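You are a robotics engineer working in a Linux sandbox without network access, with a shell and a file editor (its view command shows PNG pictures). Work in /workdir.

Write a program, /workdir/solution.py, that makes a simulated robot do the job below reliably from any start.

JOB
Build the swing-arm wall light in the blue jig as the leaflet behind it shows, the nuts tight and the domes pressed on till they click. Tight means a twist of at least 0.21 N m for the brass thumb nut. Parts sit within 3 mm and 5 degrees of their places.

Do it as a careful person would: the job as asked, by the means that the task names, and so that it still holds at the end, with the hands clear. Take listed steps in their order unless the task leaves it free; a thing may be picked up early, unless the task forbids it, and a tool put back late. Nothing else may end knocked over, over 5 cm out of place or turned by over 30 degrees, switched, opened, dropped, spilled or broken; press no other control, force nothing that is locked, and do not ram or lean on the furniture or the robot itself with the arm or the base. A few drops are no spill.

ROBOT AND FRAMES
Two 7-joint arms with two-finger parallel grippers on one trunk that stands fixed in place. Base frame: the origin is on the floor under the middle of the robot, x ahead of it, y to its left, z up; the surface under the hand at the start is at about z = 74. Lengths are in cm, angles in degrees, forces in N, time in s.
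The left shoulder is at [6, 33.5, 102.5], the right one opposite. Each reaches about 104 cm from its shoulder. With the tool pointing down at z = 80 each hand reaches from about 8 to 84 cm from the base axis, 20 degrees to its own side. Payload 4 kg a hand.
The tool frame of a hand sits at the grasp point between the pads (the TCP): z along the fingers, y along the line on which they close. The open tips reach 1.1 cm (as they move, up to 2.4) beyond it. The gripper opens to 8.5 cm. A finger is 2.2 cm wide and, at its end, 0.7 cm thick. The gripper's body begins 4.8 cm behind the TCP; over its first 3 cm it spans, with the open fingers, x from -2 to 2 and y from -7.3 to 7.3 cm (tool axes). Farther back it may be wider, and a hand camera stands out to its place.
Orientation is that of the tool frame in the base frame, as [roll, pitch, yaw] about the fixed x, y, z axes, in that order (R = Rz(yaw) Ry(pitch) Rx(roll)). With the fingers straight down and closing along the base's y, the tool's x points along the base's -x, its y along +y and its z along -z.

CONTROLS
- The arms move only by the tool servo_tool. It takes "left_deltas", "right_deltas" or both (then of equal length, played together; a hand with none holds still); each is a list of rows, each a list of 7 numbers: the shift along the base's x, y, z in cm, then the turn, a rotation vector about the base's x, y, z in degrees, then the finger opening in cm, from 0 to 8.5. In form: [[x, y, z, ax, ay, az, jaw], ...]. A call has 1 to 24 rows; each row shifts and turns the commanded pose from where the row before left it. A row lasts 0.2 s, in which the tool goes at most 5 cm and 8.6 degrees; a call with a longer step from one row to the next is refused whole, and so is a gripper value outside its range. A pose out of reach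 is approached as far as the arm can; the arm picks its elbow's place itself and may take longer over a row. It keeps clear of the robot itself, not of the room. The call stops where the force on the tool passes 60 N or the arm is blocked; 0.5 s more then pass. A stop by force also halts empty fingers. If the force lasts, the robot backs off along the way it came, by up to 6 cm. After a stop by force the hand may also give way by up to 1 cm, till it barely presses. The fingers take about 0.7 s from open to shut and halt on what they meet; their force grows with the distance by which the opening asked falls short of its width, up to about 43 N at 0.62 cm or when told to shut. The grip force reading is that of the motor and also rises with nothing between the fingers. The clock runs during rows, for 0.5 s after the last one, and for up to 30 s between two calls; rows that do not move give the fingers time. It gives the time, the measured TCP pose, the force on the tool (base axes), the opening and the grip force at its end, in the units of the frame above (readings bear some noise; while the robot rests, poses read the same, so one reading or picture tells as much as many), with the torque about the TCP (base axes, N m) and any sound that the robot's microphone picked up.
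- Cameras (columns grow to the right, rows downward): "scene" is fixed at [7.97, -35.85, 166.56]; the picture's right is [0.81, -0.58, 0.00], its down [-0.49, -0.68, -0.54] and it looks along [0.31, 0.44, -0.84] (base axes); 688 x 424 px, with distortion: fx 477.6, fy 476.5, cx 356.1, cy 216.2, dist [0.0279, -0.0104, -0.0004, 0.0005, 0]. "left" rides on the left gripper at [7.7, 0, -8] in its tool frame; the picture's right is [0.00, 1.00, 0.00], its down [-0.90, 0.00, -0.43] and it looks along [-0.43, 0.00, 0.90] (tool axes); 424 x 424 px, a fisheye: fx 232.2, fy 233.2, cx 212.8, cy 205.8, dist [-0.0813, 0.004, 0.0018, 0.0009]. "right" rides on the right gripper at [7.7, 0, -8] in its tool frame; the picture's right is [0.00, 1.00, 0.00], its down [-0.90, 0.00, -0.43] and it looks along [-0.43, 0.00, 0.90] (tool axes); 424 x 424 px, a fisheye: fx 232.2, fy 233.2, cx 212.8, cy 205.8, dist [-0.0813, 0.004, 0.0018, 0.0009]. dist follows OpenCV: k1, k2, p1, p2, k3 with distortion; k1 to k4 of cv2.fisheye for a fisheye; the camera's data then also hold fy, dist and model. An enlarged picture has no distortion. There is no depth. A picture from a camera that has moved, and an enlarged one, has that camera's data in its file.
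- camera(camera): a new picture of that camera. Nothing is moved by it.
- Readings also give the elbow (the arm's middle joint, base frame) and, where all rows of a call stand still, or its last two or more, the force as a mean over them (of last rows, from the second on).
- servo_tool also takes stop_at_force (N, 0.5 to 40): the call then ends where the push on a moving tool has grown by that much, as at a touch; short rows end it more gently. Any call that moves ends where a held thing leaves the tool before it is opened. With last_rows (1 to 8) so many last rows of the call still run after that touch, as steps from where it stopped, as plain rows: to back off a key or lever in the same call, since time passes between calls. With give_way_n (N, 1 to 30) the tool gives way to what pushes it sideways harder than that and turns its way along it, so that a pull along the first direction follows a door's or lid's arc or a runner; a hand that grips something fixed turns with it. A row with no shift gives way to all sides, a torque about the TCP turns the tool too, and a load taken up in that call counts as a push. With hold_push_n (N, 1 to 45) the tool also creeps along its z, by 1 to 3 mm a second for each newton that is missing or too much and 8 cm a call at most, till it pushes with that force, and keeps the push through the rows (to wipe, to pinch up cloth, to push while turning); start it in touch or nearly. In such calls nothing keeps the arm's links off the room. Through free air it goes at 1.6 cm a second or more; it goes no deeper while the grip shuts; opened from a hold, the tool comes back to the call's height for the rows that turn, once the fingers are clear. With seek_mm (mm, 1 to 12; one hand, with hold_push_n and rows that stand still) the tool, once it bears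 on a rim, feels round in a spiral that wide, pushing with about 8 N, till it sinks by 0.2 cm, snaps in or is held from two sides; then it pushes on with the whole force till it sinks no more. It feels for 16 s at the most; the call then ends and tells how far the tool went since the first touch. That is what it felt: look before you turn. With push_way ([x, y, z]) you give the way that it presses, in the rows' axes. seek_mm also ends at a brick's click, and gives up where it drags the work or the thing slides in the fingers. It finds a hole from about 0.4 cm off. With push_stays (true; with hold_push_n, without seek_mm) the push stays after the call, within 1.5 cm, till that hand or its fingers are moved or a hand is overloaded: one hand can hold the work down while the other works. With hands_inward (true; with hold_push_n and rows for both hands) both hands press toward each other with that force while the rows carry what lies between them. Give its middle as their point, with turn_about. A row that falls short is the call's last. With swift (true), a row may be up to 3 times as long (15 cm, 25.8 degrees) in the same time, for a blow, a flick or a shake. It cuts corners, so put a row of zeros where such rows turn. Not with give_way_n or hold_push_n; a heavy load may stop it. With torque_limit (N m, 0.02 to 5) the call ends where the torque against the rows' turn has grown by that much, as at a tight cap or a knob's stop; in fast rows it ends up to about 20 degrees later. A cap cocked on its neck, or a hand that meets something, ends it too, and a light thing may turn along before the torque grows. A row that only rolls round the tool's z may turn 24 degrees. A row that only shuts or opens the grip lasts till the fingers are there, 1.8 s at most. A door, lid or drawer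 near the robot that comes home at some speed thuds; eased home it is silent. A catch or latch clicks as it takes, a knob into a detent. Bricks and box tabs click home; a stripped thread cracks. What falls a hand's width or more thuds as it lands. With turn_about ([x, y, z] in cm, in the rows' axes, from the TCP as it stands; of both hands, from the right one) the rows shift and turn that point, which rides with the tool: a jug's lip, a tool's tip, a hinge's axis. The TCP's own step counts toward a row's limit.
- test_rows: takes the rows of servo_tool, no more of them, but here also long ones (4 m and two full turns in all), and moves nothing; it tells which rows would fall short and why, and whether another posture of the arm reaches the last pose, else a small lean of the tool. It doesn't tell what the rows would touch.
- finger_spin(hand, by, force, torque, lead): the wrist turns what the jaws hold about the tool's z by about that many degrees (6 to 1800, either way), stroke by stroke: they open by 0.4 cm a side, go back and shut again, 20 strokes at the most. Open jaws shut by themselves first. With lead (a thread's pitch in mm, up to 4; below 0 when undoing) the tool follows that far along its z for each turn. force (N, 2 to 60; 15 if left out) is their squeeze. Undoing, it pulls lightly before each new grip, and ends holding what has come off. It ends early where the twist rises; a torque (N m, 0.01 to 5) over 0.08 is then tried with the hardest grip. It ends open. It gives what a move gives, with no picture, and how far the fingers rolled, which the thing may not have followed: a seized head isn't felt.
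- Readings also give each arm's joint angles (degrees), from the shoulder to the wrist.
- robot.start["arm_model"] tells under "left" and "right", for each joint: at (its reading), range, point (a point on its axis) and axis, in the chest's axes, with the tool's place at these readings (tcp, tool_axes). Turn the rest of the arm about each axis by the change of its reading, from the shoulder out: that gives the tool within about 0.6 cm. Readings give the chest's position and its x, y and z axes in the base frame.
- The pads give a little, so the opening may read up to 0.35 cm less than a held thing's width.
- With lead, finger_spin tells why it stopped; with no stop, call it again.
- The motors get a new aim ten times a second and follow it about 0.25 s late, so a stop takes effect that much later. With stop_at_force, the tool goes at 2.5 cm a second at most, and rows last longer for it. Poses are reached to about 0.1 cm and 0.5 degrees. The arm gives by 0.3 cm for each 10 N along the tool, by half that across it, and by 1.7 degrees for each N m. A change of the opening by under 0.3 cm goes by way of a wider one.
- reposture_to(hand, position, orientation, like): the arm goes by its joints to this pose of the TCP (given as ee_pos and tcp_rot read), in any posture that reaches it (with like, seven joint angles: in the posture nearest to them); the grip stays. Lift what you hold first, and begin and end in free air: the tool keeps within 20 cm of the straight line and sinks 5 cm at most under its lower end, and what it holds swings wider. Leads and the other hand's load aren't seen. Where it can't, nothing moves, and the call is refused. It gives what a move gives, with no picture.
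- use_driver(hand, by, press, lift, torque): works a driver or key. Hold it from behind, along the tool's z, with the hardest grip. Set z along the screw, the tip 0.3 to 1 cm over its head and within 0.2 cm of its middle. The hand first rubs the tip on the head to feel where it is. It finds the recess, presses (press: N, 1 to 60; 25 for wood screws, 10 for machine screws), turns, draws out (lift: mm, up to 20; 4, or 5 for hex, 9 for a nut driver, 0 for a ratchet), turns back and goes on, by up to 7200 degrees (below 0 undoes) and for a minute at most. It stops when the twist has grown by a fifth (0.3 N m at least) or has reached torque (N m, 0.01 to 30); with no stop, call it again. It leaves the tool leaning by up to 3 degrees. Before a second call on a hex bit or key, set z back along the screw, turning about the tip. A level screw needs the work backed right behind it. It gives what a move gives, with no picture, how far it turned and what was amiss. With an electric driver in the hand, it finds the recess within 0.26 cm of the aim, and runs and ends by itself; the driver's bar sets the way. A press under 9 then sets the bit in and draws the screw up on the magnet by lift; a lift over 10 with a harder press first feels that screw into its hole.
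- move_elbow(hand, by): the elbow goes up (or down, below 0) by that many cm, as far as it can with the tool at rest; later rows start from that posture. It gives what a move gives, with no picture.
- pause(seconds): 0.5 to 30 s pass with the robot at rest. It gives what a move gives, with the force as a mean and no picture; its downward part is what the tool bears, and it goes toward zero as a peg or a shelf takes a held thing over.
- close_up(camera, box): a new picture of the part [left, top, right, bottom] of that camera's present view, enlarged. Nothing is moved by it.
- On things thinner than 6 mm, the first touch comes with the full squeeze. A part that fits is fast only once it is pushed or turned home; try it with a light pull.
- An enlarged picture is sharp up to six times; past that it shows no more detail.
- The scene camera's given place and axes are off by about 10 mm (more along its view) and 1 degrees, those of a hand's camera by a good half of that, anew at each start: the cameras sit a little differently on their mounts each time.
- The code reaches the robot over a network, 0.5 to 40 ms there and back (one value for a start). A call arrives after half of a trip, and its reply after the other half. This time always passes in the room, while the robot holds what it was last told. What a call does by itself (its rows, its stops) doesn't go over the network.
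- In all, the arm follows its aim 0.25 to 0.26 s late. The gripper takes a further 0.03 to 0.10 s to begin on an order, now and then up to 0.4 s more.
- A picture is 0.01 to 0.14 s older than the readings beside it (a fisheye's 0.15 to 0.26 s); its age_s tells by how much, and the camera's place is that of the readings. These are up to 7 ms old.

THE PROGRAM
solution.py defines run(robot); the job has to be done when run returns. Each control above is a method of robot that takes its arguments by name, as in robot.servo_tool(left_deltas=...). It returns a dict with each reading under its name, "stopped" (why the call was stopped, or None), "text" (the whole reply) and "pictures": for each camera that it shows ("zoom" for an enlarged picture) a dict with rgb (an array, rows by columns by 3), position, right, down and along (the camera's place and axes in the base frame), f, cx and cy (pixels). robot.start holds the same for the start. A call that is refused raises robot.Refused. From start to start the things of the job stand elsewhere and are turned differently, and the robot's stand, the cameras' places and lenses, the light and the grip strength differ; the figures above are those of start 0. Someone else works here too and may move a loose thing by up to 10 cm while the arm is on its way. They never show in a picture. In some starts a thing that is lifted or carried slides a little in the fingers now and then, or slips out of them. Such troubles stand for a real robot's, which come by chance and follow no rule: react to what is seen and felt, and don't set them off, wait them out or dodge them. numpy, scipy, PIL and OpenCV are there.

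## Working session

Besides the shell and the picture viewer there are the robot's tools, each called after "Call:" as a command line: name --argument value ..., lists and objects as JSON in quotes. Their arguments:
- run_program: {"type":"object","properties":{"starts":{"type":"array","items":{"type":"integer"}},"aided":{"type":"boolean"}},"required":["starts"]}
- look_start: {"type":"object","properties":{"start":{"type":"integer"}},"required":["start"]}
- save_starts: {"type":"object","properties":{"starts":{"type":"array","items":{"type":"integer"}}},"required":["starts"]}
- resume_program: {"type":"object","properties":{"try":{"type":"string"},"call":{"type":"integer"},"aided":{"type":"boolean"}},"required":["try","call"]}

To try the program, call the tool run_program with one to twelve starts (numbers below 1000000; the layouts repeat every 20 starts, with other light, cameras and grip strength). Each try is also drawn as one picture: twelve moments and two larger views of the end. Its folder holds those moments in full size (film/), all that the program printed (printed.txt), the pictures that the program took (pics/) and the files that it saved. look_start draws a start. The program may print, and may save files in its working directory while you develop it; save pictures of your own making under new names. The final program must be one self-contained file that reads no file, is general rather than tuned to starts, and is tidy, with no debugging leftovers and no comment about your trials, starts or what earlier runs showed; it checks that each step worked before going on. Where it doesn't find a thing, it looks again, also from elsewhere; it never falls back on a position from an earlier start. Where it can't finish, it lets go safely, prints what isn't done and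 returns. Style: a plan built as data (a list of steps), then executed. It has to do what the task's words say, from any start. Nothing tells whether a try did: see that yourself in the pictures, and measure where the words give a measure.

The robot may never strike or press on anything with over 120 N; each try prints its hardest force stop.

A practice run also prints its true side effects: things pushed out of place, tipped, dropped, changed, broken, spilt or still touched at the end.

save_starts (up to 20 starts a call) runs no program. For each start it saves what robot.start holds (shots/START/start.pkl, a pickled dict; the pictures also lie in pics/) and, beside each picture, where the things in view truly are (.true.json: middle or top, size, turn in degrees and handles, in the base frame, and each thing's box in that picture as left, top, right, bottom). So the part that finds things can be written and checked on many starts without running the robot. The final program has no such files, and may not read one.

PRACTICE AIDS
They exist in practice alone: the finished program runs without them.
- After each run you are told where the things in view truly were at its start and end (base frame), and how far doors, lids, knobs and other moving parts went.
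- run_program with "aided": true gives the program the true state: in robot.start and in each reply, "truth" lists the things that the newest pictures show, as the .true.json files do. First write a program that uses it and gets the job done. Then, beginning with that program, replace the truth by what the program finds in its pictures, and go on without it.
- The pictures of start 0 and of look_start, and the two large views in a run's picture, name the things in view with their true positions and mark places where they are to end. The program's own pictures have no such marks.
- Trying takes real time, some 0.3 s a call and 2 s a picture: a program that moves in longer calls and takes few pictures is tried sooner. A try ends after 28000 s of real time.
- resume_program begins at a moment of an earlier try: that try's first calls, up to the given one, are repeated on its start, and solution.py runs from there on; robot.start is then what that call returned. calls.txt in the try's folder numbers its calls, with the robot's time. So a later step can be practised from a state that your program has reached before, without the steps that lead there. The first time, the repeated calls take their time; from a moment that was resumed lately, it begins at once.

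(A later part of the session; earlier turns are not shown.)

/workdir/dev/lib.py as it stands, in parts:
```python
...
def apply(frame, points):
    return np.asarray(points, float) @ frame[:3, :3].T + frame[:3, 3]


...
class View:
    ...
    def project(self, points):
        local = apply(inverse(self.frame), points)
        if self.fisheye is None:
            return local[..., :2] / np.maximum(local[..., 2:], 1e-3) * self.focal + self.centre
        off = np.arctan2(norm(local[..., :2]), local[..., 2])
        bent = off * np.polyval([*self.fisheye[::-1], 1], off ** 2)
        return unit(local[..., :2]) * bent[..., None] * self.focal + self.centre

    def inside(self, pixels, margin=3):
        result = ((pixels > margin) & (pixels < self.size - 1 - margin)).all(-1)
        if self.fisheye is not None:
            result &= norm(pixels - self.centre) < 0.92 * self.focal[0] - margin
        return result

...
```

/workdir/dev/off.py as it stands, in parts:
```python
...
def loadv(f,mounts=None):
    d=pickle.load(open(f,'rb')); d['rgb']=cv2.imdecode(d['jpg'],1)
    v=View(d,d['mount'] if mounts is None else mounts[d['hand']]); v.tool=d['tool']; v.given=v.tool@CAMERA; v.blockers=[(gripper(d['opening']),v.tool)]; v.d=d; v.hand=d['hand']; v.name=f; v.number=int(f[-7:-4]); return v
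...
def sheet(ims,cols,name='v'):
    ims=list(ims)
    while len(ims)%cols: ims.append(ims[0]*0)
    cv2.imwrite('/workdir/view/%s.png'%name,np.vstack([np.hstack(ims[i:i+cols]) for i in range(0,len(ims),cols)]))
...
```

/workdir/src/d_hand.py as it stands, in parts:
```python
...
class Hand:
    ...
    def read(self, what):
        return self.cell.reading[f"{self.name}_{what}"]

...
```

Call:
run_program --starts '[0]' --aided true

```text
start 0: the program ran to its end; ended at 64 s after 51 calls; force stops 0; side effects: none; picture: runs/009_start0/film.png
truly, at the start (base frame, cm): short twin-rod arm middle [50.3, 36.0, 76.1], turned -180.0 degrees; short twin-rod arm middle [50.3, -17.0, 76.1], turned -180.0 degrees; black wall bracket middle [57.6, 49.4, 76.5], turned 150.0 degrees; black lamp head middle [47.5, -28.5, 77.0], turned 143.0 degrees; flat-sided brass pivot middle [43.4, 42.3, 78.3], turned -7.0 degrees; red friction washer middle [37.0, 28.0, 76.6], turned -90.0 degrees; flat-sided brass pivot middle [43.7, 20.7, 78.3], turned -90.0 degrees; red friction washer middle [37.0, 20.7, 76.6], turned -90.0 degrees; flat-sided brass pivot middle [43.7, 13.4, 78.3], turned -90.0 degrees; red friction washer middle [37.0, 13.4, 76.6], turned -90.0 degrees; brass thumb nut middle [34.9, 7.1, 75.8], turned 77.0 degrees; brass dome middle [43.5, 5.6, 76.3], turned -90.0 degrees; brass thumb nut middle [36.7, -1.7, 75.8], turned -90.0 degrees; brass dome middle [43.5, -1.7, 76.3], turned -90.0 degrees; brass thumb nut middle [36.7, -9.0, 75.8], turned -90.0 degrees; brass dome middle [43.5, -9.0, 76.3], turned -90.0 degrees
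truly, at the end (base frame, cm): short twin-rod arm middle [50.3, 36.0, 76.1], turned -180.0 degrees; short twin-rod arm middle [50.3, -17.0, 76.1], turned -180.0 degrees; black wall bracket middle [57.6, 49.4, 76.5], turned 150.0 degrees; black lamp head middle [47.5, -28.5, 77.0], turned 143.0 degrees; flat-sided brass pivot middle [43.4, 42.3, 78.3], turned -7.0 degrees; red friction washer middle [37.0, 28.0, 76.6], turned -90.0 degrees; flat-sided brass pivot middle [43.7, 20.7, 78.3], turned -90.0 degrees; red friction washer middle [37.0, 20.7, 76.6], turned -90.0 degrees; flat-sided brass pivot middle [43.7, 13.4, 78.3], turned -90.0 degrees; red friction washer middle [37.0, 13.4, 76.6], turned -90.0 degrees; brass thumb nut middle [34.9, 7.1, 75.8], turned 77.0 degrees; brass dome middle [43.5, 5.6, 76.3], turned -90.0 degrees; brass thumb nut middle [36.7, -1.7, 75.8], turned -90.0 degrees; brass dome middle [43.5, -1.7, 76.3], turned -90.0 degrees; brass thumb nut middle [36.7, -9.0, 75.8], turned -90.0 degrees; brass dome middle [43.5, -9.0, 76.3], turned -90.0 degrees
se now lies on the row's line, as far along as the tool got
[34 48s] touch 8.5 depth 1.08 model 1.10 [56.5   0.55 77.48] err [0. 0. 0.] [0. 0. 0.] F [0.6, 0.1, 0.4] T [0.01, 0.03, 0.03] jaw 8.540 0.400 stopped in row 24 (right hand): the force on the tool changed by as much as was asked; the commanded pose now lies on the row's line, as far along as the tool got
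[35 49s]    pause [56.5   0.55 77.48] err [0. 0. 0.] [0. 0. 0.] F [-0.7, 0.9, 0.4] T [-0.03, 0.01, 0.0] jaw 8.540 0.000 
[37 52s] down [56.53  0.45 84.85] err [-0.03  0.05  0.05] [-0.1  0.   0. ] F [-0.2, 0.5, 0.5] T [0.02, 0.01, -0.01] jaw 8.540 0.000 
[38 53s] down [56.45  0.53 83.4 ] err [ 0.05 -0.03 -0.  ] [-0.1 -0.1 -0. ] F [0.1, 0.4, -0.2] T [0.0, -0.01, 0.01] jaw 8.540 0.000 
[39 54s] down [56.52  0.42 81.93] err [-0.02  0.08 -0.03] [-0.1 -0.1 -0. ] F [1.1, 0.6, -0.5] T [-0.01, -0.01, -0.02] jaw 8.540 0.100 
[40 55s] down [56.46  0.47 80.41] err [ 0.04  0.03 -0.01] [-0.  -0.1  0. ] F [-0.5, -0.4, 0.1] T [-0.02, -0.05, -0.01] jaw 8.540 0.100 
[41 56s] x [56.47  0.48 80.44] err [ 0.08  0.02 -0.04] [-0.1  0.   0. ] F [0.3, 0.0, 0.1] T [0.0, -0.01, -0.03] jaw 8.540 0.100 
[42 56s] x [56.58  0.5  80.44] err [ 0.02 -0.   -0.04] [-0.1  0.   0. ] F [0.5, 0.0, -0.8] T [0.01, 0.02, -0.01] jaw 8.540 0.100 
[43 57s] x [56.65  0.45 80.43] err [-0.    0.05 -0.03] [-0.1  0.   0. ] F [-0.1, -0.5, 0.2] T [0.0, 0.0, 0.01] jaw 8.540 0.000 
[44 58s] x [56.64  0.45 80.4 ] err [ 0.06  0.05 -0.  ] [-0.1  0.   0. ] F [1.2, 0.5, -0.2] T [0.01, 0.0, 0.03] jaw 8.540 0.100 
[45 59s] y [56.72  0.54 80.42] err [-0.02  0.01 -0.02] [-0.1  0.   0. ] F [0.4, -0.8, -0.2] T [-0.04, 0.03, -0.02] jaw 8.540 0.000 
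[46 59s] y [56.71  0.52 80.42] err [-0.01  0.08 -0.02] [-0.1  0.   0. ] F [-0.3, 0.0, 0.8] T [0.02, 0.0, 0.02] jaw 8.540 0.000 
[47 60s] y [56.72  0.52 80.43] err [-0.02  0.13 -0.03] [-0.1  0.   0. ] F [-0.4, -0.2, -0.1] T [0.03, -0.01, 0.02] jaw 8.540 0.000 
[48 61s] y [56.73  0.64 80.39] err [-0.03  0.06  0.01] [-0.1  0.   0.1] F [-0.7, -0.6, 0.1] T [-0.01, -0.01, -0.01] jaw 8.540 0.000 
[49 62s] still [56.7   0.64 80.37] err [-0.    0.06  0.03] [-0.1  0.   0. ] F [-1.0, -0.4, 0.5] T [-0.01, 0.02, -0.02] jaw 8.540 0.100 
[50 63s] still [56.7   0.64 80.37] err [-0.    0.06  0.03] [-0.1  0.   0. ] F [0.6, -0.8, 0.4] T [-0.02, -0.04, -0.01] jaw 8.540 0.200 
[51 64s] still [56.7   0.65 80.37] err [-0.    0.05  0.03] [-0.1  0.   0. ] F [0.7, 0.0, 0.9] T [0.01, -0.01, 0.03] jaw 8.540 0.000 
real time 74 s, cpu 1 s, 0 views
```

```bash
cd /workdir; head -32 runs/009_start0/printed.txt | cut -c1-190
```

```text
[1 3s] above [56.64  0.57 86.46] err [-0.14 -0.07 -0.06] [-0.  -0.1  0. ] F [-1.1, 0.3, -0.5] T [0.02, -0.01, 0.0] jaw 8.520 0.000 
[2 4s] pre [56.63  0.68 79.51] err [-0.13 -0.18  0.09] [-0.1 -0.1 -0. ] F [-0.1, -0.5, 1.0] T [-0.03, -0.02, 0.0] jaw 0.010 10.100 
[6 7s]    settled 3 [ 0.02 -0.03  0.01] [-0.1 -0.1 -0. ]
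[7 10s]    short: right stopped in row 13 (right hand): the force on the tool changed by as much as was asked; the commanded pose now lies on the row's line, as far along as the tool got [ 0
[7 10s] touch 0.0 depth 2.39 model 2.49 [56.41  0.47 78.79] err [0. 0. 0.] [0. 0. 0.] F [-0.9, -0.5, 0.0] T [-0.03, 0.03, 0.0] jaw 0.010 33.100 stopped in row 13 (right hand): the force on t
[8 11s]    pause [56.42  0.48 78.79] err [-0.01 -0.01  0.  ] [0. 0. 0.] F [1.1, -0.8, -0.1] T [0.01, -0.01, 0.01] jaw 0.010 34.200 
[9 12s] pre [56.5   0.48 79.59] err [0.   0.02 0.01] [ 0.2  0.3 -0. ] F [-0.9, -0.1, -0.1] T [0.0, 0.0, 0.01] jaw 2.010 0.000 
[9 12s]    settled 0 [0.   0.02 0.01] [ 0.2  0.3 -0. ]
[10 15s]    short: right stopped in row 12 (right hand): the force on the tool changed by as much as was asked; the commanded pose now lies on the row's line, as far along as the tool got [-
[10 15s] touch 2.0 depth 2.43 model 2.49 [56.52  0.56 78.83] err [0. 0. 0.] [0. 0. 0.] F [-0.2, 0.3, 0.4] T [-0.01, 0.0, 0.01] jaw 2.010 0.200 stopped in row 12 (right hand): the force on th
[11 16s]    pause [56.53  0.56 78.83] err [-0.01  0.    0.  ] [-0.   0.1 -0. ] F [0.4, 0.0, 0.1] T [0.0, 0.01, -0.02] jaw 2.010 0.300 
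[12 17s] pre [56.39  0.42 79.56] err [0.11 0.08 0.04] [-0.1 -0.1 -0. ] F [-0.2, 0.8, 0.1] T [-0.03, -0.04, -0.03] jaw 3.480 0.100 
[13 18s]    settled 1 [-0.01  0.   -0.01] [-0.1 -0.2 -0. ]
[14 21s]    short: right stopped in row 14 (right hand): the force on the tool changed by as much as was asked; the commanded pose now lies on the row's line, as far along as the tool got [ 
[14 21s] touch 3.5 depth 2.32 model 2.37 [56.54  0.53 78.72] err [0. 0. 0.] [0. 0. 0.] F [-0.2, -1.7, 0.5] T [0.0, -0.03, 0.0] jaw 3.480 0.000 stopped in row 14 (right hand): the force on th
[15 22s]    pause [56.55  0.55 78.72] err [-0.01 -0.02  0.  ] [0. 0. 0.] F [0.3, -0.1, 0.5] T [-0.03, 0.0, 0.02] jaw 3.480 0.100 
[16 23s] pre [56.53  0.53 79.55] err [-0.03 -0.03  0.05] [-0.1 -0.1 -0. ] F [-0.2, 0.2, -0.5] T [-0.02, -0.01, 0.0] jaw 5.010 0.100 
[20 26s]    settled 3 [-0.01 -0.05 -0.01] [0.2 0.3 0.1]
[21 30s]    short: right stopped in row 16 (right hand): the force on the tool changed by as much as was asked; the commanded pose now lies on the row's line, as far along as the tool got [-
[21 30s] touch 5.0 depth 2.08 model 2.14 [56.5   0.47 78.48] err [0. 0. 0.] [0. 0. 0.] F [0.8, 0.3, 0.6] T [0.02, 0.02, -0.02] jaw 5.010 0.200 stopped in row 16 (right hand): the force on th
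[22 31s]    pause [56.5   0.47 78.49] err [ 0.    0.   -0.01] [0. 0. 0.] F [-0.7, -0.7, 0.7] T [-0.01, 0.03, -0.02] jaw 5.010 0.300 
[23 32s] pre [56.57  0.53 79.65] err [-0.07 -0.03 -0.05] [-0.1 -0.2 -0. ] F [-0.5, 0.3, 1.0] T [-0.03, 0.01, -0.04] jaw 6.510 0.100 
[26 34s]    settled 3 [ 0.03  0.04 -0.03] [ 0.2  0.3 -0. ]
[27 38s]    short: right stopped in row 17 (right hand): the force on the tool changed by as much as was asked; the commanded pose now lies on the row's line, as far along as the tool got [-
[27 38s] touch 6.5 depth 1.78 model 1.80 [56.46  0.48 78.18] err [0. 0. 0.] [0. 0. 0.] F [0.2, -0.2, 1.4] T [-0.01, 0.04, 0.01] jaw 6.510 0.400 stopped in row 17 (right hand): the force on t
[28 39s]    pause [56.45  0.5  78.19] err [ 0.01 -0.02 -0.01] [0. 0. 0.] F [-0.3, -0.4, 0.4] T [-0.01, 0.03, 0.04] jaw 6.510 0.200 
[29 40s] pre [56.44  0.47 79.53] err [0.06 0.03 0.07] [-0.1 -0.2 -0. ] F [0.8, -0.8, -1.0] T [-0.01, 0.04, -0.02] jaw 8.540 0.200 
[33 43s]    settled 3 [-0.05 -0.06 -0.04] [-0.1 -0.1 -0. ]
[34 48s]    short: right stopped in row 24 (right hand): the force on the tool changed by as much as was asked; the commanded pose now lies on the row's line, as far along as the tool got [-
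[34 48s] touch 8.5 depth 1.08 model 1.10 [56.5   0.55 77.48] err [0. 0. 0.] [0. 0. 0.] F [0.6, 0.1, 0.4] T [0.01, 0.03, 0.03] jaw 8.540 0.400 stopped in row 24 (right hand): the force on the
[35 49s]    pause [56.5   0.55 77.48] err [0. 0. 0.] [0. 0. 0.] F [-0.7, 0.9, 0.4] T [-0.03, 0.01, 0.0] jaw 8.540 0.000 
[37 52s] down [56.53  0.45 84.85] err [-0.03  0.05  0.05] [-0.1  0.   0. ] F [-0.2, 0.5, 0.5] T [0.02, 0.01, -0.01] jaw 8.540 0.000 
```

```bash
cd /workdir; cat > dev/s3.py <<'E'
exec(open('/workdir/dev/off.py').read())
ims=[]
for run in ['runs/007_start4']+sorted(glob.glob('runs/008_*')):
    vs=[loadv(f) for f in sorted(glob.glob(run+'/v/*.pkl'))]
    jig=vs[-1].d['jig']
    g=np.array([(x,y,0) for x in np.arange(-22,9,1.) for y in np.arange(-39,40,1.) if not(-9.5<x and abs(y)<22)])
    out=[]
    for v in vs:
        p=apply(jig,g); q=v.project(p); k=v.inside(q); q=q[k].round().astype(int)
        if k.sum()>60: out.append('%d:%s'%(v.number,np.median(v.rgb[q[:,1],q[:,0]],0).astype(int)))
        v.wood=np.median(v.rgb[q[:,1],q[:,0]],0) if k.sum()>5 else None
    print(run,' '.join(out))
    if run[-1] in '5' or run[-2:] in('10','16'):
      for v in (vs[10],vs[14]):
        c=np.log((cv2.GaussianBlur(v.rgb.astype(np.float32),(0,0),.7)+4)/(v.wood+4))
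        f=[c[...,1]/3+.7,(c[...,0]-c[...,1])*1+.3,(c[...,1]-c[...,2])*.8+.3]
        ims+= [v.rgb[:,:,::-1]]+[cv2.applyColorMap((np.clip(x,0,1)*255).astype(np.uint8),cv2.COLORMAP_TURBO) for x in f]
sheet([cv2.resize(i,None,fx=.6,fy=.6,interpolation=cv2.INTER_AREA) for i in ims],8)
E
python3 dev/s3.py
```

```text
runs/007_start4 1:[185 160 128] 2:[156 144 124] 3:[165 143 112] 4:[169 142 110] 5:[155 133 107] 6:[148 130 100] 7:[159 146 116] 8:[151 135 107] 9:[117 103  82] 10:[145 128 102] 11:[175 146 114] 12:[188 161 128] 13:[193 166 130] 14:[167 148 118] 15:[152 136 108] 16:[154 139 110]
runs/008_start0 1:[169 149 117] 2:[158 148 118] 3:[151 134 103] 4:[148 126  94] 5:[156 138 109] 6:[113  99  77] 7:[121 104  81] 8:[105  92  71] 9:[93 81 63] 10:[107  93  70] 11:[180 156 123] 12:[196 172 137] 13:[194 173 138] 14:[121 105  81] 15:[119 106  83] 16:[132 119  94]
runs/008_start10 1:[146 154 134] 2:[120 135 131] 3:[131 140 121] 4:[138 144 123] 5:[126 134 116] 6:[147 125  96] 7:[146 126  98] 8:[142 123  94] 9:[112  97  78] 10:[135 116  87] 11:[154 162 142] 12:[154 163 144] 13:[149 159 139] 14:[154 132 101] 15:[156 137 104] 16:[154 136 105]
runs/008_start12 1:[188 151 116] 2:[162 136 115] 3:[165 134  99] 4:[188 151 115] 5:[190 154 116] 6:[146 125  98] 7:[136 118  95] 8:[138 119  93] 9:[118  98  78] 10:[140 119  91] 11:[207 165 125] 12:[211 170 131] 13:[203 165 128] 14:[147 125  96]
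runs/008_start16 1:[186 155 118] 2:[168 148 126] 3:[160 134  98] 4:[170 139 104] 5:[160 133 101] 6:[134 114  86] 7:[151 131 100] 8:[141 119  90] 9:[133 115  87] 10:[137 119  91] 11:[184 150 115] 12:[218 180 138] 13:[187 157 120] 14:[152 130 100] 15:[167 146 111] 16:[151 133 104]
runs/008_start3 1:[164 144 110] 2:[162 141 114] 3:[174 154 118] 4:[173 147 112] 5:[181 160 122] 6:[149 124  93] 7:[153 131 102] 8:[152 131 100] 9:[140 119  92] 10:[123 105  79] 11:[185 160 123] 12:[195 171 133] 13:[189 168 129] 14:[169 143 109] 15:[170 146 112] 16:[177 153 119]
runs/008_start5 1:[170 149 119] 2:[159 150 124] 3:[152 136 106] 4:[127 105  81] 5:[153 135 105] 6:[146 119  91] 7:[153 124  94] 8:[138 110  84] 9:[126 102  80] 10:[132 106  79] 11:[156 136 108] 12:[191 168 135] 13:[172 152 121] 14:[146 117  87] 15:[156 128  98] 16:[148 122  93]
runs/008_start7 1:[214 183 139] 2:[199 175 140] 3:[180 158 120] 4:[172 142 106] 5:[167 146 110] 6:[142 117  86] 7:[144 123  95] 8:[151 125  92] 9:[135 113  84] 10:[124 101  72] 11:[211 179 136] 12:[207 178 136]
runs/008_start9 1:[184 156 121] 2:[166 148 120] 3:[187 157 120] 4:[170 138 105] 5:[189 159 120] 6:[155 129  97] 7:[158 135 105] 8:[150 125  96] 9:[136 114  81] 10:[144 122  94] 11:[188 155 121] 12:[221 186 146] 13:[203 172 135] 14:[161 137 105] 15:[179 155 120] 16:[168 145 114]
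```

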